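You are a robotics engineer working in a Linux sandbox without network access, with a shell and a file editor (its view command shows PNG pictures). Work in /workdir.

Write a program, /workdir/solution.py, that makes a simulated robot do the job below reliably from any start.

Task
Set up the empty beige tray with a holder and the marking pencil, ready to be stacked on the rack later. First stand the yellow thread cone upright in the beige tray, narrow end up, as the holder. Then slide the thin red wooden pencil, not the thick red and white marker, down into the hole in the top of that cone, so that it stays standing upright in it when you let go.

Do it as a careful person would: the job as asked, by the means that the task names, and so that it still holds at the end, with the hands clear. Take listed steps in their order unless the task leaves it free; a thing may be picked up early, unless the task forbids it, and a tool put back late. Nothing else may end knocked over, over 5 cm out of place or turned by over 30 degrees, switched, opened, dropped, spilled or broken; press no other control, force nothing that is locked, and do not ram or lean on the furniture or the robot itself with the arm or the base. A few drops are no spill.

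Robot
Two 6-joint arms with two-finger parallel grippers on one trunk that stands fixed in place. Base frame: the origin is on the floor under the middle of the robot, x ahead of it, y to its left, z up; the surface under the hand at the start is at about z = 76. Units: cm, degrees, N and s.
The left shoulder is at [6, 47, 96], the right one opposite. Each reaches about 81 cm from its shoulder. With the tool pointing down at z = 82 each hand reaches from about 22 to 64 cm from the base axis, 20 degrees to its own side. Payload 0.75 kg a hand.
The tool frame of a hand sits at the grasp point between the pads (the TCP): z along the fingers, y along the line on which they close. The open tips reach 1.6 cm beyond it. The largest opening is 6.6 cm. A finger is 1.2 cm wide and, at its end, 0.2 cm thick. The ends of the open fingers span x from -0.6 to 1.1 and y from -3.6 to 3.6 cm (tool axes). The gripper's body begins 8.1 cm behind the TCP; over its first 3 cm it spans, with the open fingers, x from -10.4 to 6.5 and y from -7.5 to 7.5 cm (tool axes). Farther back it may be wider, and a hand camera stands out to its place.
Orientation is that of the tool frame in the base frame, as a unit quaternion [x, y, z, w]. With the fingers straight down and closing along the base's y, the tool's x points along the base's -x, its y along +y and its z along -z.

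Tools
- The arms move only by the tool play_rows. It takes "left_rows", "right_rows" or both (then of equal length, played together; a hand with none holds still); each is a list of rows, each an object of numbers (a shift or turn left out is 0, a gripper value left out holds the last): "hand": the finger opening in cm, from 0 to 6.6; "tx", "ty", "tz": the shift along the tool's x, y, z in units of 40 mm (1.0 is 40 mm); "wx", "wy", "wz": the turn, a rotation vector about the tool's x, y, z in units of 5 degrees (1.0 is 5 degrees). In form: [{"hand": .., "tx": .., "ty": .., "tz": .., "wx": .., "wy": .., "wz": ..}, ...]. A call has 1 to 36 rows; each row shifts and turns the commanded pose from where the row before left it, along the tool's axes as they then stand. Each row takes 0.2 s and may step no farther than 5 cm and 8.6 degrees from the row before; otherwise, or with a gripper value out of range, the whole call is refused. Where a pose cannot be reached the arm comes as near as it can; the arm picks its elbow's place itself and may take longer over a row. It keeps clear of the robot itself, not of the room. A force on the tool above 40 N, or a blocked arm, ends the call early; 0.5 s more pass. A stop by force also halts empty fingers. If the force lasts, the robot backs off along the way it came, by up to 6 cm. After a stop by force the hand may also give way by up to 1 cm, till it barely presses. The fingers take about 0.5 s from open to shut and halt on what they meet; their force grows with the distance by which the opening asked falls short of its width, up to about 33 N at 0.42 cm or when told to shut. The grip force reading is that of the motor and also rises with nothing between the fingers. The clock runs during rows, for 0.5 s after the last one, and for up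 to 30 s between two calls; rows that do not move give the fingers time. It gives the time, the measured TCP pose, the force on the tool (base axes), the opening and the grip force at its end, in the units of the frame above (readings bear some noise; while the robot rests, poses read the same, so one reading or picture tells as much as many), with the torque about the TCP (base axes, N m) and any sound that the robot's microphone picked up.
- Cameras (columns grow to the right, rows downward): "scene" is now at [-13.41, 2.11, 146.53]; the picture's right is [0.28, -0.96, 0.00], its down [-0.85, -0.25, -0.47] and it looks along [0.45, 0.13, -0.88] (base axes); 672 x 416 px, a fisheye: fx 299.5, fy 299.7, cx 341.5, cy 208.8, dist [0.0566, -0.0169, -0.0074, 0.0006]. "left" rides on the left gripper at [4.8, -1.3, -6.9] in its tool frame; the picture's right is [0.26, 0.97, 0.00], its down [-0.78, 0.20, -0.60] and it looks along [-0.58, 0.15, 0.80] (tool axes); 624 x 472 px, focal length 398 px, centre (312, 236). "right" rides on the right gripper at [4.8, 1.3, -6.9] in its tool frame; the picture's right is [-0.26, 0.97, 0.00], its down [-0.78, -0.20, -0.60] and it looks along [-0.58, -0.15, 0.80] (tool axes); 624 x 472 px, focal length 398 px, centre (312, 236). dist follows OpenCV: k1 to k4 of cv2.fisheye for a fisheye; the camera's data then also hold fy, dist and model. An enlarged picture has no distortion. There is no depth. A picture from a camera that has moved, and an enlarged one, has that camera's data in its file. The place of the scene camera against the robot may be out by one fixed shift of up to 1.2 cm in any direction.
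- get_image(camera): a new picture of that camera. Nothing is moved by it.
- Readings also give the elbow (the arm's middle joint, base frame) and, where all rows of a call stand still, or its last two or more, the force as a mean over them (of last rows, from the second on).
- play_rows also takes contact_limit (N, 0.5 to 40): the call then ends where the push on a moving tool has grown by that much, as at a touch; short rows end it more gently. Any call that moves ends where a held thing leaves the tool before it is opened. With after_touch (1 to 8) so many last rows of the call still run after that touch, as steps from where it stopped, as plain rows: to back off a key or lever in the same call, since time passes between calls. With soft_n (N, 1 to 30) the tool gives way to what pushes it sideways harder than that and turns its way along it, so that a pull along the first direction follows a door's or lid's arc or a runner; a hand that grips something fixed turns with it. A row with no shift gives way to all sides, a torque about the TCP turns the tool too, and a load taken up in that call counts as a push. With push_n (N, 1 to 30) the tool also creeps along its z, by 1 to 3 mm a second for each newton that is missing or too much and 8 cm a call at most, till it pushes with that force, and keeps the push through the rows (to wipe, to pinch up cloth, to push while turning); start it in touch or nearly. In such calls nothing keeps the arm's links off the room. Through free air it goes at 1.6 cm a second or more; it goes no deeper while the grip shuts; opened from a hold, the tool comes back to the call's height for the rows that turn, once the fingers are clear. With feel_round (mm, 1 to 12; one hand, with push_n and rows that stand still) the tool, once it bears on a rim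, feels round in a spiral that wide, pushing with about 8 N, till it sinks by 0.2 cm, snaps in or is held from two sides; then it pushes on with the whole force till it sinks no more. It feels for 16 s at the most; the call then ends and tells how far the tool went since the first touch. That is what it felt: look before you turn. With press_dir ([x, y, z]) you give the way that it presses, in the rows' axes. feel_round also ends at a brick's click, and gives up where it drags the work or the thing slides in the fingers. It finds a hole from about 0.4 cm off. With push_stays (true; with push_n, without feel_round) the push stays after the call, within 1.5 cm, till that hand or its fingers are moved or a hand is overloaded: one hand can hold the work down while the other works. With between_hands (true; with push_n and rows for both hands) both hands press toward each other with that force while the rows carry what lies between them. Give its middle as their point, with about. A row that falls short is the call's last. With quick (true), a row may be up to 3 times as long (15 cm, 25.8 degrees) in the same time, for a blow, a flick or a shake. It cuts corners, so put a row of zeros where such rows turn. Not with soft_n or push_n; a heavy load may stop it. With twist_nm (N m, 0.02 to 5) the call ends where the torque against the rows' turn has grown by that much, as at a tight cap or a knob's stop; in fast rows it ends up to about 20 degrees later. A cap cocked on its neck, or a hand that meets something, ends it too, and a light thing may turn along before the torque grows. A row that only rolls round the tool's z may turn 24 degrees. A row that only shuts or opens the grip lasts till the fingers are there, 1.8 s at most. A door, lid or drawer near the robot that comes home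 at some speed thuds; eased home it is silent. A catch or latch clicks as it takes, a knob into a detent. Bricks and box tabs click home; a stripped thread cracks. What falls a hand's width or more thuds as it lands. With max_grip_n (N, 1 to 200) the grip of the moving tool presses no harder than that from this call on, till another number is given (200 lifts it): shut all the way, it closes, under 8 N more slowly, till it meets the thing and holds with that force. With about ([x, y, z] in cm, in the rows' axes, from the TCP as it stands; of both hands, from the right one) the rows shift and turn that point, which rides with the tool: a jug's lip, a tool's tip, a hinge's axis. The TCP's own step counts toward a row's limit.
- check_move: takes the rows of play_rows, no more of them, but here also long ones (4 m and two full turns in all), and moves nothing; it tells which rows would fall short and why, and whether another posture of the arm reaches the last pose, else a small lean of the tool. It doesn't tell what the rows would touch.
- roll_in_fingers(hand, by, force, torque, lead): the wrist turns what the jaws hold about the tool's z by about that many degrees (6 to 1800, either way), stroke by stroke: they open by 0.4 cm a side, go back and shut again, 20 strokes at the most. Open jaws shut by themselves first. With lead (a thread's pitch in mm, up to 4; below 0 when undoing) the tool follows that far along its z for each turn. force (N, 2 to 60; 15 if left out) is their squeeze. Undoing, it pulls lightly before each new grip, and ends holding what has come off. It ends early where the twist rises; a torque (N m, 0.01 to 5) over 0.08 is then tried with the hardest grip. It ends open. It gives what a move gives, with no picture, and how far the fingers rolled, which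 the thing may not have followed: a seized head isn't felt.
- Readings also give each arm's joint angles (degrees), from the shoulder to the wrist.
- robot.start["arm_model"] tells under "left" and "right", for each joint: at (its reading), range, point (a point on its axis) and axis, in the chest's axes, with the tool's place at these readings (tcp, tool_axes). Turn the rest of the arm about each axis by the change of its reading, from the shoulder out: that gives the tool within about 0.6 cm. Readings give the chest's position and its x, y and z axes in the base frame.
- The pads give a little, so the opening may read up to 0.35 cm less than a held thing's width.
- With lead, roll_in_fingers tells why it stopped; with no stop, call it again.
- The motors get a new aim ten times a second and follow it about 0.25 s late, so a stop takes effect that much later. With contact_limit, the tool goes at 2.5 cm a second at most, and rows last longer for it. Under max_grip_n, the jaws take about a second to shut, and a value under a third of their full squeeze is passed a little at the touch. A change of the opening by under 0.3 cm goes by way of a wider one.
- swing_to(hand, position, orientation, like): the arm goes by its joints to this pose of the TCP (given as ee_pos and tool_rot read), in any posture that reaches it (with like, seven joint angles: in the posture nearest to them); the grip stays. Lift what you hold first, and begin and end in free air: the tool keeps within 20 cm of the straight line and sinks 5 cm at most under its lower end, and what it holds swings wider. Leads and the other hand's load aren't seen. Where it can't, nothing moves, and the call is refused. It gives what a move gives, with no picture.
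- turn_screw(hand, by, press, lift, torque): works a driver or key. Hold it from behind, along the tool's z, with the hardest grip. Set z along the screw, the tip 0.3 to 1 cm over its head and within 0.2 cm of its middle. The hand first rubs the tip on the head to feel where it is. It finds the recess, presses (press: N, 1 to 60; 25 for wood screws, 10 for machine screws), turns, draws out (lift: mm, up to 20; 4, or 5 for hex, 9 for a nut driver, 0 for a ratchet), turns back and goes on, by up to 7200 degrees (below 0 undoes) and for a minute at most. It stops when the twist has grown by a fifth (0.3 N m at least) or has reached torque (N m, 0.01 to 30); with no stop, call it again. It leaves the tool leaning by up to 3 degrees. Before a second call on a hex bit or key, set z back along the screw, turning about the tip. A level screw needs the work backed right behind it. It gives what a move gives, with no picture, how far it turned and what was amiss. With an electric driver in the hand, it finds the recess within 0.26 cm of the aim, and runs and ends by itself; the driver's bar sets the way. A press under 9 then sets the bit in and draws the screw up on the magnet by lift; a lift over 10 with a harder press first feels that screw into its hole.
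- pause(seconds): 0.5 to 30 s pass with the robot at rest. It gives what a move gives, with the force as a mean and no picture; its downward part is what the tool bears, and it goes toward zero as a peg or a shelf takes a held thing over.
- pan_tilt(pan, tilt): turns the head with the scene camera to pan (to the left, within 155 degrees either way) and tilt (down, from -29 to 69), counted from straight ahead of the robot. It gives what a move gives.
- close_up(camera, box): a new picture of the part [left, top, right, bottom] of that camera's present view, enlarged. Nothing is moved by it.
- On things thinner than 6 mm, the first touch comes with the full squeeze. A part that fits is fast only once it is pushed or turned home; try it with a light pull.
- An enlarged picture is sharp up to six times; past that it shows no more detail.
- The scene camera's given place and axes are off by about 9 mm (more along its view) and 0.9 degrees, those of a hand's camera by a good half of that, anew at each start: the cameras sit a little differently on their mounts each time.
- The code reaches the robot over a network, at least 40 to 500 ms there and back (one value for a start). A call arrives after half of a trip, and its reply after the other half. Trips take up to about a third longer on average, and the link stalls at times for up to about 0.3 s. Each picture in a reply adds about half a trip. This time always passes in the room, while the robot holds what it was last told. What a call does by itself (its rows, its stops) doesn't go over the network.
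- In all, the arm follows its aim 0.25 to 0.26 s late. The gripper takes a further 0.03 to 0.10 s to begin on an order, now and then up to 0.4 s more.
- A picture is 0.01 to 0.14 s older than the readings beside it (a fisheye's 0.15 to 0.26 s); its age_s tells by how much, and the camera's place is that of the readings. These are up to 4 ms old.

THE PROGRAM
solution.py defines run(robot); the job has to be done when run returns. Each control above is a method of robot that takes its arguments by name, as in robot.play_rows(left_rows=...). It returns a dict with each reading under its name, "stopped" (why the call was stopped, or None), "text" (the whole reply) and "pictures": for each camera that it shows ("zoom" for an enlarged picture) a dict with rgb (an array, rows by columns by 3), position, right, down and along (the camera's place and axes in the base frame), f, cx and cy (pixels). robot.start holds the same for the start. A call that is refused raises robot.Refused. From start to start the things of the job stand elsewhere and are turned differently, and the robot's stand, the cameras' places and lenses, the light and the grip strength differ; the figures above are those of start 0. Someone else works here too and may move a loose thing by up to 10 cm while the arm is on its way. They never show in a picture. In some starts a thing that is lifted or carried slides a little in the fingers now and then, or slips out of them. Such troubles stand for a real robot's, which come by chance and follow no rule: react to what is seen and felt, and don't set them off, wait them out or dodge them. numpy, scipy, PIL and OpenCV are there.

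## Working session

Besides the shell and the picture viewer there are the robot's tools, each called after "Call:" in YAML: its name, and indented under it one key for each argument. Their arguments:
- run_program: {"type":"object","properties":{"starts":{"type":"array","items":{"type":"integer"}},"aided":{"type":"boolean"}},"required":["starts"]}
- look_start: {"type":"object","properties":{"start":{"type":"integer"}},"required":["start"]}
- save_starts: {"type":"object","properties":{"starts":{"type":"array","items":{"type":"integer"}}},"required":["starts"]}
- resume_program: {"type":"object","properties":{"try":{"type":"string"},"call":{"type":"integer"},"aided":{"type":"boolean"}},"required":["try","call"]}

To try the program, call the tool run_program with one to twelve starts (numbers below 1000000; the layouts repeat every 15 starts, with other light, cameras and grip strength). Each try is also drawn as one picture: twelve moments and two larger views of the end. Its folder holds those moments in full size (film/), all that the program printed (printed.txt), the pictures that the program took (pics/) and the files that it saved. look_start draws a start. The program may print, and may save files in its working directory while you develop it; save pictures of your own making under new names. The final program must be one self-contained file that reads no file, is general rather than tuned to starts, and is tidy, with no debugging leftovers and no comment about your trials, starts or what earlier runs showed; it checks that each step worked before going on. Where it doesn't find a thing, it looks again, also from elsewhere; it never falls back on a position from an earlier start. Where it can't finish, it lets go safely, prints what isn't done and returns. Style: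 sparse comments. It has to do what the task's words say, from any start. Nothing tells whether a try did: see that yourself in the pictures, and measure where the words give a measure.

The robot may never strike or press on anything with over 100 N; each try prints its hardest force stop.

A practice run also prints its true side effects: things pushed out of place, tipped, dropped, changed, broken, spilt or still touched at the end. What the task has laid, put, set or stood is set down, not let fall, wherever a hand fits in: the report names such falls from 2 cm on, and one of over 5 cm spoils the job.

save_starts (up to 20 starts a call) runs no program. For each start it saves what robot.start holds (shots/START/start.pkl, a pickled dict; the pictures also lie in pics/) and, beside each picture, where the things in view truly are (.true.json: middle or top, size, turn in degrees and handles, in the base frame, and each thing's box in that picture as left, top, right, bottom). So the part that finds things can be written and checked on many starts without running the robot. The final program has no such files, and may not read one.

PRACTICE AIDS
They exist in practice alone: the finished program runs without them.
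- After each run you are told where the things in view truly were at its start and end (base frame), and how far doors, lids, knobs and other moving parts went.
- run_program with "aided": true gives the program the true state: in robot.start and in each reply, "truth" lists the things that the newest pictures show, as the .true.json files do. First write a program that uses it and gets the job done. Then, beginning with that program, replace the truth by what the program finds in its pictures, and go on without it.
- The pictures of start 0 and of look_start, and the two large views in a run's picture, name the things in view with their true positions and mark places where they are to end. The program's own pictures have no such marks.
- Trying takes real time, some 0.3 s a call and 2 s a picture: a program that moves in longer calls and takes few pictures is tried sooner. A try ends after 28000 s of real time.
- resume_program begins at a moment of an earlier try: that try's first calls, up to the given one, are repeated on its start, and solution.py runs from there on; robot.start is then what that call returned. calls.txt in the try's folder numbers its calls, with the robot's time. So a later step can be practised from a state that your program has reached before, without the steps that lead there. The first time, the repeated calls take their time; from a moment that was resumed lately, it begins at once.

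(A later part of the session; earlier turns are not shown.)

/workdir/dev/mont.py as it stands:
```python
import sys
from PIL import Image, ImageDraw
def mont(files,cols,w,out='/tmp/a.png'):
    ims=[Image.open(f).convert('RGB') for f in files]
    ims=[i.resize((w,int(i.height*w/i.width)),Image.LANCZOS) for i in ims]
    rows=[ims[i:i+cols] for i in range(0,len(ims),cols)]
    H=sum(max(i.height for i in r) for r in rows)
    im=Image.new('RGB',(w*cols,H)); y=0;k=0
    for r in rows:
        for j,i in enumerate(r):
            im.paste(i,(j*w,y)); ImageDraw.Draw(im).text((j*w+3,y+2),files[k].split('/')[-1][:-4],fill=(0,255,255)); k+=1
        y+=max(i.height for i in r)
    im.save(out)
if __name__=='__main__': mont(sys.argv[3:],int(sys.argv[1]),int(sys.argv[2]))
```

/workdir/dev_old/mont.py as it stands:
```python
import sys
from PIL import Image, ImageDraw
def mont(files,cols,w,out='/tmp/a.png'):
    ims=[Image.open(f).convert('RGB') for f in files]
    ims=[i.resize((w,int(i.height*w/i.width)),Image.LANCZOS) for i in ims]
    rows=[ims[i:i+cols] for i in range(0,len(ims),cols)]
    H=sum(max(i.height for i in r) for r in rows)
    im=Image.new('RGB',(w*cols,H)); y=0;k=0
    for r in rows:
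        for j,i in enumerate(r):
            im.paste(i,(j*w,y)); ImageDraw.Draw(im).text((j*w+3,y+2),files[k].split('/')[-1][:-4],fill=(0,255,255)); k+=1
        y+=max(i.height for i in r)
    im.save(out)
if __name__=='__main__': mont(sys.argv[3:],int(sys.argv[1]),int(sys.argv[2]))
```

```bash
cd /workdir && cat dev/p4_job.py
```

```text
class Job:
    def __init__(self, robot):
        readings = dict(robot.start)
        self.arms = [Arm(robot, readings, side) for side in ("right", "left")]
        self.eyes = self.table = self.tray = self.cone = self.pencil = None
        self.cone_set_down = False
        self.cone_done = False
        self.load = self.holder = self.held = self.ground = None
        self.robot = robot

    def step(self):
        """Looks at the table and does the next thing that is missing; true once nothing is."""
        self.survey()
        self.cone_done = self.cone_set_down and self.cone.tilt < 6 and self.tray.inside(self.cone.foot) > 3.3
        if not self.cone_done:
            if self.pencil is not None:
                self.pencil = self.search(self.find_pencil, self.pencil.at(8.6))
            self.move_cone()
            return False
        if holds_pencil(self.eyes.zoom(self.cone.at(9.0), 11), self.cone):
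            return True
        self.pencil = self.search(self.find_pencil, self.pencil and self.pencil.at(8.6))
        if self.pencil is None:
            raise Setback("the pencil is not to be seen")
        grasp = self.plan_pencil(self.cone)
        if grasp is None:
            self.move_cone(to_free_pencil=True)
        else:
            self.move_pencil(grasp)
        return False

    # Looking

    def looks(self, near):
        if near is not None:
            yield self.eyes.zoom(near, 19), near, 19
        for y in (-12, 22, -40):
            centre = np.array([42.0, y, TABLE])
            yield self.eyes.zoom(centre, 38), centre, 38
        for arm in self.arms:
            for y in (35, 8):
                p = np.array([28.0, -y * arm.sign, 106.0])
                arm.travel(p, frame(-UP, heading(180)), within=3)
                yield self.eyes.view(arm.side), at_height(p, TABLE) + [12, 0, 0], 28
            arm.park()

    def search(self, find, near):
        """Looks where a thing was, then over the table, then through the hands' cameras."""
        found = next(filter(None, (find(*look) for look in self.looks(near))), None)
        for arm in self.arms:
            arm.park()
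        return found

    def find_cone(self, view, centre, half):
        cone = find_cone(view)
        return cone and (half > 20 and find_cone(self.eyes.zoom(cone.at(5.6), 11)) or cone)

    def find_tray(self, view, centre, half):
        tray, clearness = find_tray(view, centre, half)
        return tray if clearness > 0.35 else None

    def find_pencil(self, view, centre, half):
        fits = []
        for stroke in red_strokes(view, centre, half):
            from_hand = view.p[2] < 130
            closer = view if from_hand else self.eyes.zoom(stroke.at(8.6), 13)
            fits.append(lying_pencil(closer, stroke, 2.5, self.tray))
            if fits[-1][1] > 12:
                break
        pencil, match = max(fits, key=lambda fit: fit[1], default=(None, 0.0))
        return pencil if match > (11 if half < 20 else 7) else None

    def survey(self):
        for arm in self.arms:
            arm.park()
        self.eyes = self.eyes or Eyes(self.robot)
        self.table = Table(self.eyes.view("scene"))
        self.cone = self.search(self.find_cone, self.cone and self.cone.at(5.6))
        if self.cone is None:
            raise Setback("the yellow cone is not to be seen")
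        self.tray = self.search(self.find_tray, self.tray and self.tray.centre)
        if self.tray is None:
            raise Setback("the beige tray is not to be seen")

    def calibrate(self, error):
        error = flat(error)
        self.eyes.shift += error
        self.tray.centre += error
        self.table.grid += error
        if self.table.lamp is not None:
            self.table.lamp += error

    # Room to move

    def clearance(self, pose, opening, cone=None):
        """The least gap between the hand and the table, the tray's rim, the lamp and the cone."""
        middles, radii = hand_balls(*pose, opening)
        z = middles[:, 2] - TABLE
        gaps = [np.where(radii > 2, z, 99), np.hypot(self.tray.inside(middles), np.maximum(z - TRAY_RIM, 0))]
        if self.table.lamp is not None:
            gaps.append(np.hypot(np.maximum(apart(middles, self.table.lamp) - 5.8, 0), np.maximum(z - 3.5, 0)))
            gaps.append(apart(middles, self.table.lamp - [1.5, 0, 0]) - 2.5)
        if cone is not None:
            gaps += [np.linalg.norm(middles - cone.at(h), axis=1) - r for h, r in ((2, 3.3), (5.5, 3), (9.4, 2.7))]
        return (np.min(gaps, axis=0) - radii).min()

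    def possible(self, arm, poses, opening, cone=None, gap=0.5):
        return all(arm.joints(*pose) is not None and self.clearance(pose, opening, cone) > gap for pose in poses)

    def room(self):
        rod = self.cone if self.load is None else getattr(self, self.load)
        return np.minimum(self.table.room(rod), -self.tray.inside(self.table.grid))

    def clear_spot(self, *arms):
        """The roomiest place on the table that these arms reach."""
        grid = self.table.grid
        score = np.minimum(self.room(), 11) - np.maximum(0, 31 - grid[..., 0]) - 0.03 * apart(grid, arms[0].p)
        if self.table.lamp is not None:
            score -= 0.7 * np.maximum(0, 21 - apart(grid, self.table.lamp))
        for arm in arms:
            score -= 0.5 * np.maximum(0, np.abs(apart(grid, arm.shoulder) - 43) - 8)
        return grid[np.unravel_index(score.argmax(), score.shape)].copy()

    def free_for_cone(self, place):
        room = self.room().flat[apart(self.table.grid, place).argmin()]
        return room > 3.8 or self.tray.inside(place) > 4.3

    # The cone

    def cone_goals(self, to_free_pencil):
        """Places in the tray, the middle first, that leave a fallen pencil free."""
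        offsets = sorted(product((0, -3, 3, -5.3, 5.3), (0, -2.3, 2.3)), key=lambda offset: np.hypot(*offset))
        goals = [Rod(self.tray.centre + euler("Z", self.tray.yaw) @ [*offset, TRAY_FLOOR], UP) for offset in offsets]
        if self.pencil is None:
            return goals
        goals = [goal for goal in goals if apart(self.pencil.at(np.arange(18.0)), goal.foot).min() > 4.3]
        freeing = [goal for goal in goals if next(self.pencil_grasps(goal), None)]
        return freeing if to_free_pencil else freeing or goals

    def cone_grasps(self, arm, to_stand=True):
        if self.cone.tilt < 45:
            for offset, pitch in product((0, 20, -20), (135, 120, 150, 110, 165, 180)):
                yield Grasp(arm, 7.4, heading(arm.bearing(self.cone.foot) + offset), pitch)
        else:
            ways = product((125, 115, 135, 105), [0]) if to_stand else product((90, 70, 110), (0, 180))
            for lean, (pitch, flip) in product((0, 12, -12), ways):
                yield Grasp(arm, 6.8, turn(lean * self.cone.axis) @ -UP, pitch, flip)

    def cone_moves(self, to_free_pencil):
        """Grasps and goals: into the tray, or else to a place from which that can be done."""
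        arms = sorted(self.arms, key=lambda arm: apart(self.cone.foot, arm.shoulder) - 10 * arm.sign)
        for goal in self.cone_goals(to_free_pencil):
            yield from ((grasp, goal) for arm in arms for grasp in self.cone_grasps(arm))
        for arm in [] if to_free_pencil else arms:
            spot = self.clear_spot(arm) if self.cone.tilt > 45 else self.clear_spot(*arms)
            if self.cone.tilt > 45 or apart(spot, self.cone.foot) > 5:
                yield from ((grasp, Rod(spot, UP)) for grasp in self.cone_grasps(arm))
            for way in (120, -120) if self.cone.tilt > 45 else ():
                axis = unit(heading(arm.bearing(spot) + way) - 0.1 * UP)
                yield from ((grasp, Rod(spot + 3.1 * UP - 5 * axis, axis)) for grasp in self.cone_grasps(arm, False))

    def cone_pose(self, arm, held, goal):
        return placing(held, goal, heading(arm.bearing(goal.foot)) if goal.tilt < 45 else -UP)

    def move_cone(self, to_free_pencil=False):
        checks = 0
        for grasp, goal in self.cone_moves(to_free_pencil):
            arm = grasp.arm
            p, R = self.cone_pose(arm, grasp.held, goal)
            poses = [grasp.pose(self.cone, 9.5), grasp.pose(self.cone), (p + CARRY_GAP * UP, R), (p, R)]
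            if self.possible(arm, poses, OPEN) and checks < 40:
                checks += 1
                if arm.can_pass(arm.route(*poses[0]) + poses[1:]):
                    break
        else:
            raise Setback("the pencil is out of reach" if to_free_pencil else "the cone is out of reach")
        uncalibrated = self.eyes.shift.copy()
        self.take_cone(grasp)
        goal = Rod(goal.foot + self.eyes.shift - uncalibrated, goal.axis)
        self.carry_cone(goal)
        if self.tray.inside(goal.foot) > 0:
            self.follow_tray(goal)
        self.lower_cone()

    def take_cone(self, grasp):
        arm, cone = grasp.arm, self.cone
        arm.grip(OPEN, max_grip_n=16)
        arm.travel(*grasp.pose(cone, 9.5))
        from_above = find_cone(self.eyes.zoom(cone.at(5.6), 12))
        if from_above and norm(from_above.at(5.6) - cone.at(5.6)) > 1.5:
            raise Setback("the cone has been moved")
        for back, leeway in ((9.5, 7.0), (4.5, 1.8), (0.0, 1.3), (None, 1.3)):
            seen = track_cone(self.eyes.view(arm.side), cone)
            error = seen and seen.at(grasp.height) - cone.at(grasp.height)
            if seen is None or norm(error) > leeway:
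                raise Setback("the cone is not where the hand expected it")
            if from_above and back == 9.5:
                self.calibrate(seen.at(grasp.height) - from_above.at(grasp.height))
            self.cone = cone = Rod(cone.foot + error, cone.axis)
            if back is not None:
                arm.reach(*grasp.pose(cone, back), within=0.25, speed=1.2)
        arm.grip(0)
        self.load, self.holder, self.held = "cone", arm, grasp.held
        self.cone_set_down = False
        if not 3.9 < arm.width < 5.6:
            raise Setback("the fingers did not close on the cone's body")
        self.ground = underside(self.held.carried_to(*arm.pose))

    def held_cone(self):
        """Measures anew how the cone sits in the fingers; gives how far it has slid."""
        arm, before = self.holder, self.held
        seen = track_cone(self.eyes.view(arm.side), before.carried_to(*arm.pose), 12.0)
        if seen is None or arm.width < 1.5:
            raise Setback("the cone has left the fingers")
        held = seen.seen_from(*arm.pose)
        if norm(held.foot - before.foot) > 1.0:
            self.held = Rod(held.foot * [1, 0, 1], unit(held.axis * [1, 0, 1]))
        return norm(self.held.foot - before.foot)

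    def carry_cone(self, goal):
        arm, lifted = self.holder, False
        for _ in range(30):
            end = self.cone_pose(arm, self.held, goal)
            share = lifted * min(1.0, 5 / max(apart(end[0], arm.p), 0.1), 25 / max(arm.swing(end), 0.1))
            p, R = arm.line(arm.pose, end, [share])[0]
            p = p + UP * (self.ground + CARRY_GAP - underside(self.held.carried_to(p, R)))
            width = arm.width
            arm.reach(p, R, within=0.4 if share in (0, 1) else 1.0, speed=1.0, spin=5.0)
            lifted = True
            if (share in (0, 1) or abs(arm.width - width) > 0.08) and self.held_cone() > 0:
                cone = self.held.carried_to(*arm.pose)
                if cone.tilt < 20 and self.free_for_cone(cone.foot):
                    raise Setback("the cone has slid in the fingers")
                lifted = False
            elif share == 1:
                return
        raise Setback("the cone could not be carried to its place")

    def follow_tray(self, goal):
        """Makes sure that the tray is under the cone before it is lowered."""
        for _ in range(3):
            view = self.eyes.zoom(self.tray.centre + 3 * UP, 24)
            tray, clearness = find_tray(view, self.tray.centre, 26)
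            if clearness < 0.25 or apart(tray.centre, self.tray.centre) < 1.5:
                return
            goal, self.tray = Rod(goal.foot + tray.centre - self.tray.centre, UP), tray
            if self.holder.joints(*self.cone_pose(self.holder, self.held, goal)) is None:
                raise Setback("the tray has been moved")
            self.carry_cone(goal)

    def lower_cone(self):
        arm = self.holder
        gap = underside(self.held.carried_to(*arm.pose)) - self.ground
        if gap > 1.6:
            arm.move(arm.p - (gap - 1.3) * UP, speed=0.6)
        arm.press_down()
        self.cone = self.held.carried_to(*arm.pose)
        self.cone_set_down = True
        self.release(OPEN)

    def release(self, opening):
        arm, self.load = self.holder, None
        arm.grip(opening)
        self.back_off(arm)

    def back_off(self, arm):
        arm.move(*arm.nearest(arm.p - 9 * arm.R[:, 2] + 2 * UP, arm.angles(*arm.pose)), speed=1.5)

    # The pencil

    def insertion_poses(self, arm, held, cone):
        """Tool poses with the pencil's point over the hole, for which the way down is free too."""
        for offset in (12, 0, 25, -12):
            facing = heading(arm.bearing(cone.foot) + offset * arm.sign)
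            p, R = placing(held, Rod(cone.at(CONE_HEIGHT + 3.5), UP), facing)
            low = p - UP * min(CONE_HEIGHT + 3.5, p[2] - cone.at(CONE_HEIGHT + 1.5)[2])
            if self.possible(arm, [(p, R), (low, R)], 0.8, cone, 0.0) and arm.can_pass([(p, R), (low, R)]):
                yield p, R

    def pencil_grasps(self, cone):
        """Holds near the eraser first; the others serve to move the pencil to a better place."""
        pencil = self.pencil
        ways = product(self.arms, (14.2, 15.2, 13.2, 11.5, 8.6, 5.5, 3), (90, 105, 75, 120, 60), (0, 10, -10, 20, -20),
                       (0, 180))

        def cost(way):
            arm, height, pitch, lean, flip = way
            return (abs(pitch - 90) / 15 + abs(lean) / 7 + (abs(height - 14.2) if height > 13 and not flip else 5)
                    + apart(pencil.at(height), arm.shoulder) / 100 - arm.sign / 2)

        for arm, height, pitch, lean, flip in sorted(ways, key=cost):
            grasp = Grasp(arm, height, turn(lean * pencil.axis) @ -UP, pitch, flip, 1.2)
            p, R = grasp.pose(pencil)
            low = at_height(p, TABLE + 1.6), R
            if arm.joints(*low) is not None and self.possible(arm, [low, grasp.pose(pencil, 3)], PENCIL_OPENING, cone):
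                if self.clearance(self.hover(grasp), PENCIL_OPENING, cone) > 0.5:
                    yield grasp

    def hover(self, grasp):
        p, R = grasp.pose(self.pencil, 11)
        return grasp.arm.nearest(p + 3 * R[:, 0], grasp.arm.angles(p, R))

    def plan_pencil(self, cone):
        for grasp, _ in zip(self.pencil_grasps(cone), range(80)):
            p, R = grasp.pose(self.pencil)
            if grasp.arm.can_pass(grasp.arm.route(*self.hover(grasp)) + [(p - 0.5 * UP, R)]):
                return grasp
        return None

    def move_pencil(self, grasp):
        arm = self.take_pencil(grasp)
        spot = self.clear_spot(arm)
        arm.move(*arm.nearest(at_height(arm.p, TABLE + 17), arm.angles(*arm.pose)), speed=2.0)
        arm.move(*arm.nearest(at_height(spot, TABLE + 17), arm.angles(*arm.pose)), speed=2.0)
        if self.held.foot[0] > 10:
            arm.move(arm.p, arm.posed(arm.p, 180))
            upright = placing(self.held, Rod(at_height(spot, TABLE + 15), UP), heading(arm.bearing(spot)))
            arm.move(*upright, spin=6.0)
            self.check_swivel()
            self.insert_pencil()
        else:
            self.lay_pencil()

    def take_pencil(self, grasp):
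        arm = grasp.arm
        arm.travel(*self.hover(grasp))
        for back, slack in ((3.0, 5.0), (2.0, 1.5), (0.7, 1.0)):
            seen, match = lying_pencil(self.eyes.view(arm.side), self.pencil, slack, self.tray)
            if match < 3 or angle(seen.axis, self.pencil.axis) > 14:
                raise Setback("the pencil is not where the hand expected it")
            self.pencil = seen
            p, R = grasp.pose(seen)
            if not self.possible(arm, [(p, R)], PENCIL_OPENING, self.cone, -0.2):
                raise Setback("the pencil has been moved")
            if arm.width > PENCIL_OPENING + 0.5:
                arm.grip(PENCIL_OPENING, max_grip_n=200)
            arm.reach(p + back * UP, R, within=0.25, speed=1.5)
        arm.press_down()
        arm.move(arm.p + 0.8 * UP)
        arm.grip(0)
        if not 0.35 < arm.width < 0.95:
            raise Setback("the fingers did not close on the pencil")
        self.load, self.holder, self.held = "pencil", arm, grasp.held
        arm.reach(arm.p + 3 * UP, within=1.0, speed=1.0)
        self.check_grip()
        return arm

    def check_grip(self):
        if self.holder.width < 0.3:
            raise Setback("the pencil has left the fingers")

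    def check_swivel(self):
        """Finds out whether the pencil has turned about the line on which the fingers close."""
        self.check_grip()
        p, R = self.holder.pose
        view = self.eyes.zoom(p - 5 * UP, 18)
        pivot = self.held.at(-self.held.foot @ self.held.axis)

        def turned(Q):
            return Rod(pivot + Q @ (self.held.foot - pivot), Q @ self.held.axis)

        guesses = [turned(euler("Y", -swivel)).carried_to(p, R) for swivel in range(-30, 101, 10)]
        traces = [(*trace_pencil(view, guess, 3.0, (1.5, 12.0)), guess) for guess in guesses]
        normal, clearness, guess = max(traces, key=lambda trace: trace[1])
        if clearness < 0.5:
            raise Setback("the pencil is not to be seen in the fingers")
        axis = crossing([(normal, view.p), (R[:, 1], p)], guess).axis @ R
        if angle(axis, self.held.axis) > 10:
            self.held = turned(turn_onto(self.held.axis, axis))

    def insert_pencil(self):
        arm = self.holder
        watcher = next(other for other in self.arms if other is not arm)
        for _ in range(4):
            pose = next(self.insertion_poses(arm, self.held, self.cone), None)
            if pose is None or norm(self.held.foot) < 11:
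                raise Setback("the pencil cannot be put in as it is held")
            way = -75 * arm.sign
            place = self.cone.at(CONE_HEIGHT + 17) - 19 * heading(way)
            watcher.travel(place, euler("ZYZ", [way, 159, -15 * arm.sign]), within=1.5)
            arm.reach(*pose, within=0.6, speed=2.0)
            if self.lower_pencil(watcher):
                self.release(OPEN)
                return
            self.draw_pencil_out()
            self.cone = find_cone(self.eyes.zoom(self.cone.at(5.6), 20)) or self.cone
            if self.cone.tilt > 6 or self.tray.inside(self.cone.foot) < 3.3:
                raise Setback("the cone no longer stands in the tray")
        raise Setback("the pencil would not go into the hole")

    def watch_pencil(self, watcher, sightings, slack):
        """The pencil against the cone; `sightings` holds the cone as each of the two cameras saw it."""
        self.check_grip()
        views = [self.eyes.zoom(self.cone.at(CONE_HEIGHT + 3), 16), self.eyes.view(watcher.side)]
        cones = [track_cone(view, self.cone) for view in views]
        if not all(cones):
            return None
        hole = views[0].along_ray(cones[0].at(CONE_HEIGHT), self.cone.at(CONE_HEIGHT)[2])
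        if apart(hole, self.cone.foot) > 2.5:
            return None
        sightings[:] = sightings or cones
        views = [view.aligned(seen, self.cone) for view, seen in zip(views, sightings)]
        pencil = standing_pencil(views, self.held.carried_to(*self.holder.pose), slack, self.cone)
        if pencil:
            self.held = pencil.seen_from(*self.holder.pose)
        return pencil

    def lower_pencil(self, watcher):
        """Steers the point into the hole and the pencil down to the tray; false where that fails."""
        arm, hole, sightings = self.holder, self.cone.at(CONE_HEIGHT), []
        for look in range(18):
            pencil = self.watch_pencil(watcher, sightings, 1.5 if look else 3.5)
            if pencil is None:
                return False
            height = (pencil.foot - hole) @ pencil.axis
            miss = norm(pencil.at(-height) - hole)
            fingers = (arm.p - hole)[2]
            if height < -0.2 and miss > 0.6:
                return False
            if height < -9.6 or (height < -8.5 and fingers < 1.8):
                arm.press_down()
                return True
            if height > -0.2:
                sightings.clear()
                straight = pencil.tilt < 2.5 or look > 5
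                aimed = straight and miss < (0.27 if height < 1.9 else 0.7)
                goal = (-1.8 if height < 1.9 else 1.3) if aimed else np.clip(height, 1.1, 2.5)
            else:
                goal = max(height - 3.0, -10.3, height - fingers + 1.3)
            axis = pencil.axis if pencil.tilt < (1.5 if height > 1.6 else 3.0) else UP
            R = turn_onto(pencil.axis, axis) @ arm.R
            arm.reach(hole + goal * axis - R @ self.held.foot, R, within=0.2, speed=0.6, spin=3.0)
        return False

    def draw_pencil_out(self):
        arm = self.holder
        pencil = self.held.carried_to(*arm.pose)
        depth = self.cone.at(CONE_HEIGHT + 3.5)[2] - pencil.foot[2]
        if depth > 0 and pencil.tilt < 20:
            arm.reach(arm.p + depth * pencil.axis, within=0.6, speed=1.0)

    def lay_pencil(self):
        """Lays the pencil on a clear spot; where it hangs askew, the hand goes down round its point."""
        arm = self.holder
        self.draw_pencil_out()
        inserters = [other for other in self.arms if apart(self.cone.foot, other.shoulder) < 78]
        spot = self.clear_spot(arm, *([] if arm in inserters else inserters))
        R = frame(-UP, heading(-90 * arm.sign))
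        length, way = norm(self.held.foot), R[:, 0] * (1 if self.held.foot[0] > -4 else -1)
        hang = max(0.0, np.arctan2(self.held.axis @ R.T @ UP, -self.held.axis @ R.T @ way))
        end = spot + (8.6 - length) * way + 2.4 * UP
        arm.move(*arm.nearest(at_height(spot, max(arm.p[2], TABLE + 17)), arm.angles(*arm.pose)), speed=2.0)
        arm.move(*arm.nearest(arm.p, arm.angles(spot, R)))
        arc = [end + length * ((1 - np.cos(a)) * way + np.sin(a) * UP) for a in np.linspace(hang, 0, 2 + int(hang * 4))]
        for p in [arc[0] + 3 * UP, *arc]:
            arm.move(p, R, speed=1.2)
        arm.press_down()
        self.pencil = Rod(at_height(spot, TABLE + 0.4) + 8.6 * way, -way)
        self.release(PENCIL_OPENING)

    # Setbacks

    def let_go(self):
        """Sets down what is held, opens the hands and takes them away."""
        with suppress(Setback):
            if self.load == "pencil" and self.holder.width > 0.3:
                self.lay_pencil()
            elif self.load == "cone" and self.holder.width > 3:
                foot = self.held.carried_to(*self.holder.pose).foot
                if not self.free_for_cone(foot) and underside(self.held.carried_to(*self.holder.pose)) > self.ground + 1:
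                    self.carry_cone(Rod(self.clear_spot(self.holder), UP))
                self.lower_cone()
        self.load = None
        for arm in self.arms:
            with suppress(Setback):
                if arm.width < OPEN - 0.5:
                    arm.grip(PENCIL_OPENING if arm.p[2] < TABLE + 4 and arm.width < 3 else OPEN)
            with suppress(Setback):
                if arm.p[2] < TRAVEL_HEIGHT - 5:
                    self.back_off(arm)


def run(robot):
    job = Job(robot)
    for _ in range(ATTEMPTS):
        try:
            if job.step():
                print("Done: the cone stands in the tray and the pencil stands in the cone.")
                return
        except (Setback, robot.Refused) as setback:
            print(f"Setback: {setback}")
            job.let_go()
    with suppress(Setback):
        for arm in job.arms:
            arm.park()
    print("Not done:", "" if job.cone_done else "the cone does not stand in the tray, and",
          "the pencil does not stand in the cone.")
```

```bash
cd /workdir && cat dev/d.py dev/harness.py lg py build; ls runs; ./lg 009_start1 | head -80
```

```text
import sys,json,pickle,glob,os,time
for _p in ['p1_geom','p2_see','p3_arm']:
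    if os.path.exists(f'/workdir/dev/{_p}.py'): exec(compile(open(f'/workdir/dev/{_p}.py').read(),_p,'exec'))
np.set_printoptions(precision=2,suppress=True,linewidth=200)
def load(f):
    f=f[:-4] if f.endswith('.png') else f
    d=json.load(open(f+'.json')); d['rgb']=cv2.imread(f+'.png')[...,::-1].copy(); return View(d)
def show(rgb,f='/tmp/a.png'): cv2.imwrite(f,np.clip(rgb,0,255).astype(np.uint8)[...,::-1])
def tile(ims,cols,w=None):
    ims=[np.clip(i,0,255).astype(np.uint8) for i in ims]
    if w: ims=[cv2.resize(i,(w,int(i.shape[0]*w/i.shape[1])),interpolation=cv2.INTER_AREA) for i in ims]
    H=max(i.shape[0] for i in ims);W=max(i.shape[1] for i in ims)
    out=np.zeros((H*((len(ims)+cols-1)//cols),W*cols,3),np.uint8)
    for k,i in enumerate(ims): out[k//cols*H:k//cols*H+i.shape[0],k%cols*W:k%cols*W+i.shape[1]]=i
    return out
def dots(im,uv,col=(0,255,255),r=1):
    for u in np.reshape(uv,(-1,2)):
        if abs(u).max()<5000: cv2.circle(im,(int(round(u[0])),int(round(u[1]))),r,col,-1)
CN,PN,TN='thread cone','pencil','button tray'
def data(run): return pickle.load(open(f'/workdir/runs/{run}/data.pkl','rb'))
R6=[f'006_start{s}' for s in (1,2,3,4,5,7,8,10,12,14)]
def white(v):
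    g=np.stack(np.meshgrid(np.arange(36,56,1.),np.arange(-50,45,1.),[76.]),-1).reshape(-1,3)
    uv=v.project(g); c=v.sample(uv[v.shows(uv)]); s=c.sum(1)
    return np.median(c[s>0.7*np.percentile(s,75)],0)
def views(r):
    D=data(r); W={c:table_colour(load(f'/workdir/runs/{r}/pics/000_{c}')) for c in('left','right')}
    W['scene']=table_colour(View(D[0]['pic']))
    for e in D: e['v']=View(e['pic'],W[e['cam']]); e['run']=r
    return D
def rgb8(v): return np.ascontiguousarray(np.clip(v.rgb*[185,172,140],0,255).astype(np.uint8))
def tcone(e):
    t=e['T'][CN]; return Rod(np.array(t['centre'])-5.8*UP,UP)
def tpen(e):
    t=e['T'][PN]; d=heading(t['yaw']); return Rod(np.array(t['centre'])+8.6*d,-d)


# ---- development harness ----
import traceback as _tb, functools as _ft
np.set_printoptions(precision=2, suppress=True, linewidth=200)
_log = []
_state = dict(n=0, T={}, t=0)
def _f(x):
    if isinstance(x, Rod): return f'Rod({np.round(x.foot,2)},{np.round(x.axis,2)},tilt {x.tilt:.1f})'
    if isinstance(x, Grasp): return f'Grasp({x.arm.side},h{x.height},side{np.round(x.side,2)},p{x.pitch},f{x.flip},roll{x.roll and round(x.roll)})'
    if isinstance(x, Tray): return f'Tray({np.round(x.centre,1)},{x.yaw})'
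    if isinstance(x, Arm): return x.side
    if isinstance(x, (tuple, list)): return '(' + ','.join(map(_f, x)) + ')'
    if isinstance(x, np.ndarray): return str(np.round(x, 2)) if x.size <= 3 else '.'
    if isinstance(x, float): return f'{x:.2f}'
    if isinstance(x, (View, Job)): return ''
    return str(x)
def _L(s): _log.append(f"{_state['n']:3d} {_state['t']:5.1f} {s}")
class _Proxy:
    def __init__(s, r): s._r = r; s.start = r.start; s.Refused = r.Refused
    def __getattr__(s, name):
        f = getattr(s._r, name)
        def call(**k):
            r = f(**k); _state['n'] += 1; _state['t'] = r.get('time_s', _state['t'])
            for t in r.get('truth', []):
                n = t['name']
                if n == 'thread cone' and t['centre'][2] > 87 and t['centre'][1] > 22 and t['centre'][0] > 52: continue
                if n in ('thread cone', 'pencil', 'button tray'):
                    v = (t['centre'], t['yaw'], t['tilt']); o = _state['T'].get(n)
                    if o is None or norm(np.array(o[0]) - v[0]) > 0.25 or abs(o[2] - v[2]) > 2:
                        _state['T'][n] = v; _L(f'      T {n} {v}')
            if name == 'play_rows':
                sd = 'left' if 'left_rows' in k else 'right'; rows = k[sd + '_rows']
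                o = {a: b for a, b in k.items() if 'rows' not in a and a != 'press_dir'}
                _L(f"    > {sd[0]} n{len(rows)} {rows[0].get('hand','')} {o or ''} p{r[sd+'_ee_pos']} F{r[sd+'_force']} w{r[sd+'_grip_width']} q{np.round(r[sd+'_joint angles']).astype(int).tolist()} {r['stopped'] or ''} {'SHORT' if 'short' in r['text'] else ''} {[l for l in r['text'].splitlines() if 'sound' in l.lower() or 'heard' in l.lower()] or ''}")
            if name == 'check_move' and 'short' in r['text']: _L('    ? ' + r['text'][:200])
            return r
        return call
def _wrap(owner, name):
    f = owner[name] if isinstance(owner, dict) else getattr(owner, name)
    @_ft.wraps(f)
    def g(*a, **k):
        if not isinstance(owner, dict): _L(f'{name}({",".join(filter(None,map(_f,a)))})')
        r = f(*a, **k)
        if r is not None or isinstance(owner, dict): _L(f'  {name} -> {_f(r)}')
        return r
    if isinstance(owner, dict): owner[name] = g
    else: setattr(owner, name, g)
for _n in 'find_cone track_cone find_tray lying_pencil standing_pencil holds_pencil'.split(): _wrap(globals(), _n)
for _n in 'survey calibrate clear_spot take_cone held_cone carry_cone follow_tray lower_cone plan_pencil take_pencil check_swivel insert_pencil lower_pencil draw_pencil_out lay_pencil let_go release'.split():
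    if hasattr(Job, _n): _wrap(Job, _n)
_run, _print = run, print
def print(*a): _L('PRINT ' + ' '.join(map(str, a))); _print(*a)
def run(robot):
    try: _run(_Proxy(robot))
    except BaseException: _log.append(_tb.format_exc()); raise
    finally: open('log.txt', 'w').write('\n'.join(_log) + '\n')
#!/bin/bash
# lg RUN [from] [to] [all]
f=/workdir/runs/$1/log.txt; a=${2:-0}; b=${3:-9999}
if [ -n "$4" ]; then awk -v a=$a -v b=$b '$1+0>=a && $1+0<=b' $f; else awk -v a=$a -v b=$b '$1+0>=a && $1+0<=b' $f | grep -vE "^ *[0-9]+ +[0-9.]+ +> .*\]  *$"; fi | sed 's/  */ /g; s/\[ /[/g; s/ \]/]/g' | cut -c1-170
#!/bin/bash
cd /workdir; PYTHONPATH=$PYTHONPATH:/workdir/dev exec python3 "$@"
#!/bin/bash
cd /workdir/dev; if [ "$1" = final ]; then cat p1_geom.py p2_see.py p3_arm.py p4_job.py > ../solution.py; else cat p1_geom.py p2_see.py p3_arm.py p4_job.py harness.py $1 > ../solution.py; fi; cd ..; python3 -m py_compile solution.py && wc -l solution.py
002_start0
003_start0
004_start0
005_start0
006_start1
006_start10
006_start12
006_start14
006_start2
006_start3
006_start4
006_start5
006_start7
006_start8
007_start5
008_start3
009_start0
009_start1
009_start12
009_start14
009_start2
009_start5
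 0 0.0 survey()
 1 2.3 T thread cone ([30.9, -13.5, 81.8], 169.0, 0)
 1 2.3 T button tray ([30.2, 4.0, 77.0], 7.0, 0)
 1 2.3 T pencil ([33.5, -24.2, 76.4], -167.0, 0)
 6 5.5 find_cone -> Rod([31.38 -12.78 76.31],[0. 0. 1.],tilt 0.0)
 7 5.5 find_cone -> Rod([31.56 -12.87 76.23],[0. 0. 1.],tilt 0.0)
 8 5.5 find_tray -> (Tray([30.4 5.2 76.],9),0.58)
 9 5.5 ? right hand would fall short: row 14, 15, 16, 17, 18, 26, 27, 28, 29, 30, 31, 32, 33, 34, 35 (row 14: the arm can't take that pose from this posture; short by 1.2
 10 5.5 ? right hand would fall short: row 8 (row 8: the arm can't take that pose from this posture; short by 1.7 cm and 0.0 degrees; another posture of the arm reaches t
 11 5.5 take_cone(Grasp(right,h7.4,side[0.6 0.8 0.],p150,f0.0,roll0.0))
 16 16.9 find_cone -> Rod([31.55 -12.87 76.23],[0. 0. 1.],tilt 0.0)
 17 16.9 track_cone -> Rod([31.04 -14.51 75.37],[0.04 0.01 1.],tilt 2.6)
 17 16.9 calibrate([-0.17 -1.58 -0.87])
 20 20.0 track_cone -> Rod([31. -14.54 75.39],[0.06 0.02 1.],tilt 3.6)
 23 23.2 track_cone -> Rod([31.19 -14.55 75.6],[0.05 0.02 1.],tilt 3.4)
 27 27.2 track_cone -> Rod([31.3 -14.57 75.76],[0.05 0.02 1.],tilt 3.0)
 28 29.7 carry_cone(Rod([30.25 3.57 76.4],[0. 0. 1.],tilt 0.0))
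 29 31.6 T thread cone ([30.7, -14.2, 84.2], 169.0, 1)
 30 32.9 T thread cone ([31.0, -13.7, 85.5], 169.0, 1)
 30 32.9 held_cone()
 31 32.9 track_cone -> Rod([31.34 -14.62 79.51],[0.04 0.01 1.],tilt 2.6)
 31 32.9 held_cone -> 0.00
 32 35.4 T thread cone ([30.9, -8.5, 87.2], 173.0, 3)
 33 37.7 T thread cone ([30.5, -3.6, 85.6], 176.0, 2)
 34 39.8 T thread cone ([30.0, 1.4, 85.6], 178.0, 2)
 35 41.5 T thread cone ([29.7, 4.4, 85.7], 180.0, 1)
 35 41.5 held_cone()
 36 41.5 track_cone -> Rod([30.35 3.49 79.58],[0.03 0.01 1.],tilt 1.9)
 36 41.5 held_cone -> 0.00
 36 41.5 follow_tray(Rod([30.25 3.57 76.4],[0. 0. 1.],tilt 0.0))
 37 41.5 find_tray -> (Tray([30.3 3.6 76.],6),0.44)
 37 41.5 lower_cone()
 38 44.4 T thread cone ([29.7, 4.8, 83.6], -180.0, 2)
 39 46.5 T thread cone ([29.8, 5.0, 82.2], -180.0, 1)
 40 48.5 release(6.60)
 42 52.7 survey()
 47 60.6 find_cone -> Rod([30.45 4.52 76.27],[0. 0. 1.],tilt 0.0)
 48 60.6 find_tray -> (Tray([30.3 3.3 76.],6),0.57)
 49 60.6 holds_pencil -> False
 51 60.6 lying_pencil -> (Rod([73.55 -51.45 76.4],[-0.89 0.46 0.],tilt 90.0),14.30)
 51 60.6 plan_pencil(Rod([30.45 4.52 76.27],[0. 0. 1.],tilt 0.0))
 52 60.6 plan_pencil -> Grasp(right,h8.6,side[0.08 0.15 -0.98],p90,f180,roll27)
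 52 60.6 take_pencil(Grasp(right,h8.6,side[0.08 0.15 -0.98],p90,f180,roll27))
 55 70.3 lying_pencil -> (None,0.00)
 55 70.3 PRINT Setback: the pencil is not where the hand expected it
 55 70.3 let_go()
 56 73.4 survey()
 60 78.4 find_cone -> Rod([30.44 4.5 76.27],[0. 0. 1.],tilt 0.0)
 61 78.4 find_tray -> (Tray([30.3 3.3 76.],6),0.57)
 62 78.4 holds_pencil -> False
 64 78.4 lying_pencil -> (Rod([72.17 -50.77 76.4],[-0.88 0.47 0.],tilt 90.0),14.30)
 64 78.4 plan_pencil(Rod([30.44 4.5 76.27],[0. 0. 1.],tilt 0.0))
 65 78.4 plan_pencil -> Grasp(right,h5.5,side[0.08 0.15 -0.98],p90,f0,roll-153)
 65 78.4 take_pencil(Grasp(right,h5.5,side[0.08 0.15 -0.98],p90,f0,roll-153))
 69 93.6 lying_pencil -> (None,0.00)
 69 93.6 PRINT Setback: the pencil is not where the hand expected it
 69 93.6 let_go()
 70 96.8 survey()
 75 108.2 find_cone -> Rod([30.44 4.51 76.27],[0. 0. 1.],tilt 0.0)
 76 108.2 find_tray -> (Tray([30.3 3.3 76.],6),0.57)
 77 108.2 holds_pencil -> False
 79 108.2 lying_pencil -> (Rod([78.79 -53.15 76.4],[-0.92 0.39 0.],tilt 90.0),14.30)
 79 108.2 plan_pencil(Rod([30.44 4.51 76.27],[0. 0. 1.],tilt 0.0))
 80 108.2 plan_pencil -> Grasp(right,h13.2,side[0.07 0.16 -0.98],p90,f0,roll-158)
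 80 108.2 take_pencil(Grasp(right,h13.2,side[0.07 0.16 -0.98],p90,f0,roll-158))
 84 123.2 lying_pencil -> (None,0.00)
 84 123.2 PRINT Setback: the pencil is not where the hand expected it
 84 123.2 let_go()
 85 126.5 survey()
 90 138.0 find_cone -> Rod([30.44 4.5 76.27],[0. 0. 1.],tilt 0.0)
 91 138.0 find_tray -> (Tray([30.3 3.3 76.],6),0.57)
 92 138.0 holds_pencil -> False
 94 138.0 lying_pencil -> (Rod([94.52 -57.76 76.4],[-0.97 0.26 0.],tilt 90.0),14.30)
 94 138.0 plan_pencil(Rod([30.44 4.5 76.27],[0. 0. 1.],tilt 0.0))
 94 138.0 PRINT Setback: the pencil is out of reach
 94 138.0 let_go()
 94 138.0 survey()
 96 138.0 find_cone -> Rod([30.44 4.51 76.27],[0. 0. 1.],tilt 0.0)
 97 138.0 find_tray -> (Tray([30.3 3.3 76.],6),0.57)
 98 138.0 holds_pencil -> False
```

```bash
cd /workdir && ls runs/009_start1/pics | head -40; ls runs/009_start5/pics | head -40; ls runs/009_start1; ls shots/0 shots/0/pics
```

```text
000_left.json
000_left.png
000_right.json
000_right.png
000_scene.json
000_scene.png
005_scene.json
005_scene.png
006_scene.json
006_scene.png
007_zoom.json
007_zoom.png
008_zoom.json
008_zoom.png
009_zoom.json
009_zoom.png
018_zoom.json
018_zoom.png
019_right.json
019_right.png
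023_right.json
023_right.png
026_right.json
026_right.png
031_right.json
031_right.png
036_right.json
036_right.png
042_right.json
042_right.png
043_zoom.json
043_zoom.png
055_scene.json
055_scene.png
056_zoom.json
056_zoom.png
057_zoom.json
057_zoom.png
058_zoom.json
058_zoom.png
000_left.json
000_left.png
000_right.json
000_right.png
000_scene.json
000_scene.png
005_scene.json
005_scene.png
006_scene.json
006_scene.png
007_zoom.json
007_zoom.png
008_zoom.json
008_zoom.png
009_zoom.json
009_zoom.png
016_zoom.json
016_zoom.png
020_scene.json
020_scene.png
021_zoom.json
021_zoom.png
022_zoom.json
022_zoom.png
028_zoom.json
028_zoom.png
029_right.json
029_right.png
034_right.json
034_right.png
036_right.json
036_right.png
038_right.json
038_right.png
043_right.json
043_right.png
053_right.json
053_right.png
055_zoom.json
055_zoom.png
calls.txt
film
film.png
log.txt
pics
printed.txt
solution.py
shots/0:
pics
start.pkl

shots/0/pics:
000_left.json
000_left.png
000_left.true.json
000_right.json
000_right.png
000_right.true.json
000_scene.json
000_scene.png
000_scene.true.json
```

```bash
cd /workdir && ls runs/009_start1/pics | sed -n 40,52p; ./py dev/mont.py 2 700 runs/009_start1/pics/055_scene.png runs/009_start1/pics/059_zoom.png runs/009_start1/pics/060_zoom.png runs/009_start1/pics/058_zoom.png
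```

```text
058_zoom.png
059_zoom.json
059_zoom.png
060_zoom.json
060_zoom.png
065_right.json
065_right.png
070_scene.json
070_scene.png
071_zoom.json
071_zoom.png
072_zoom.json
072_zoom.png
```

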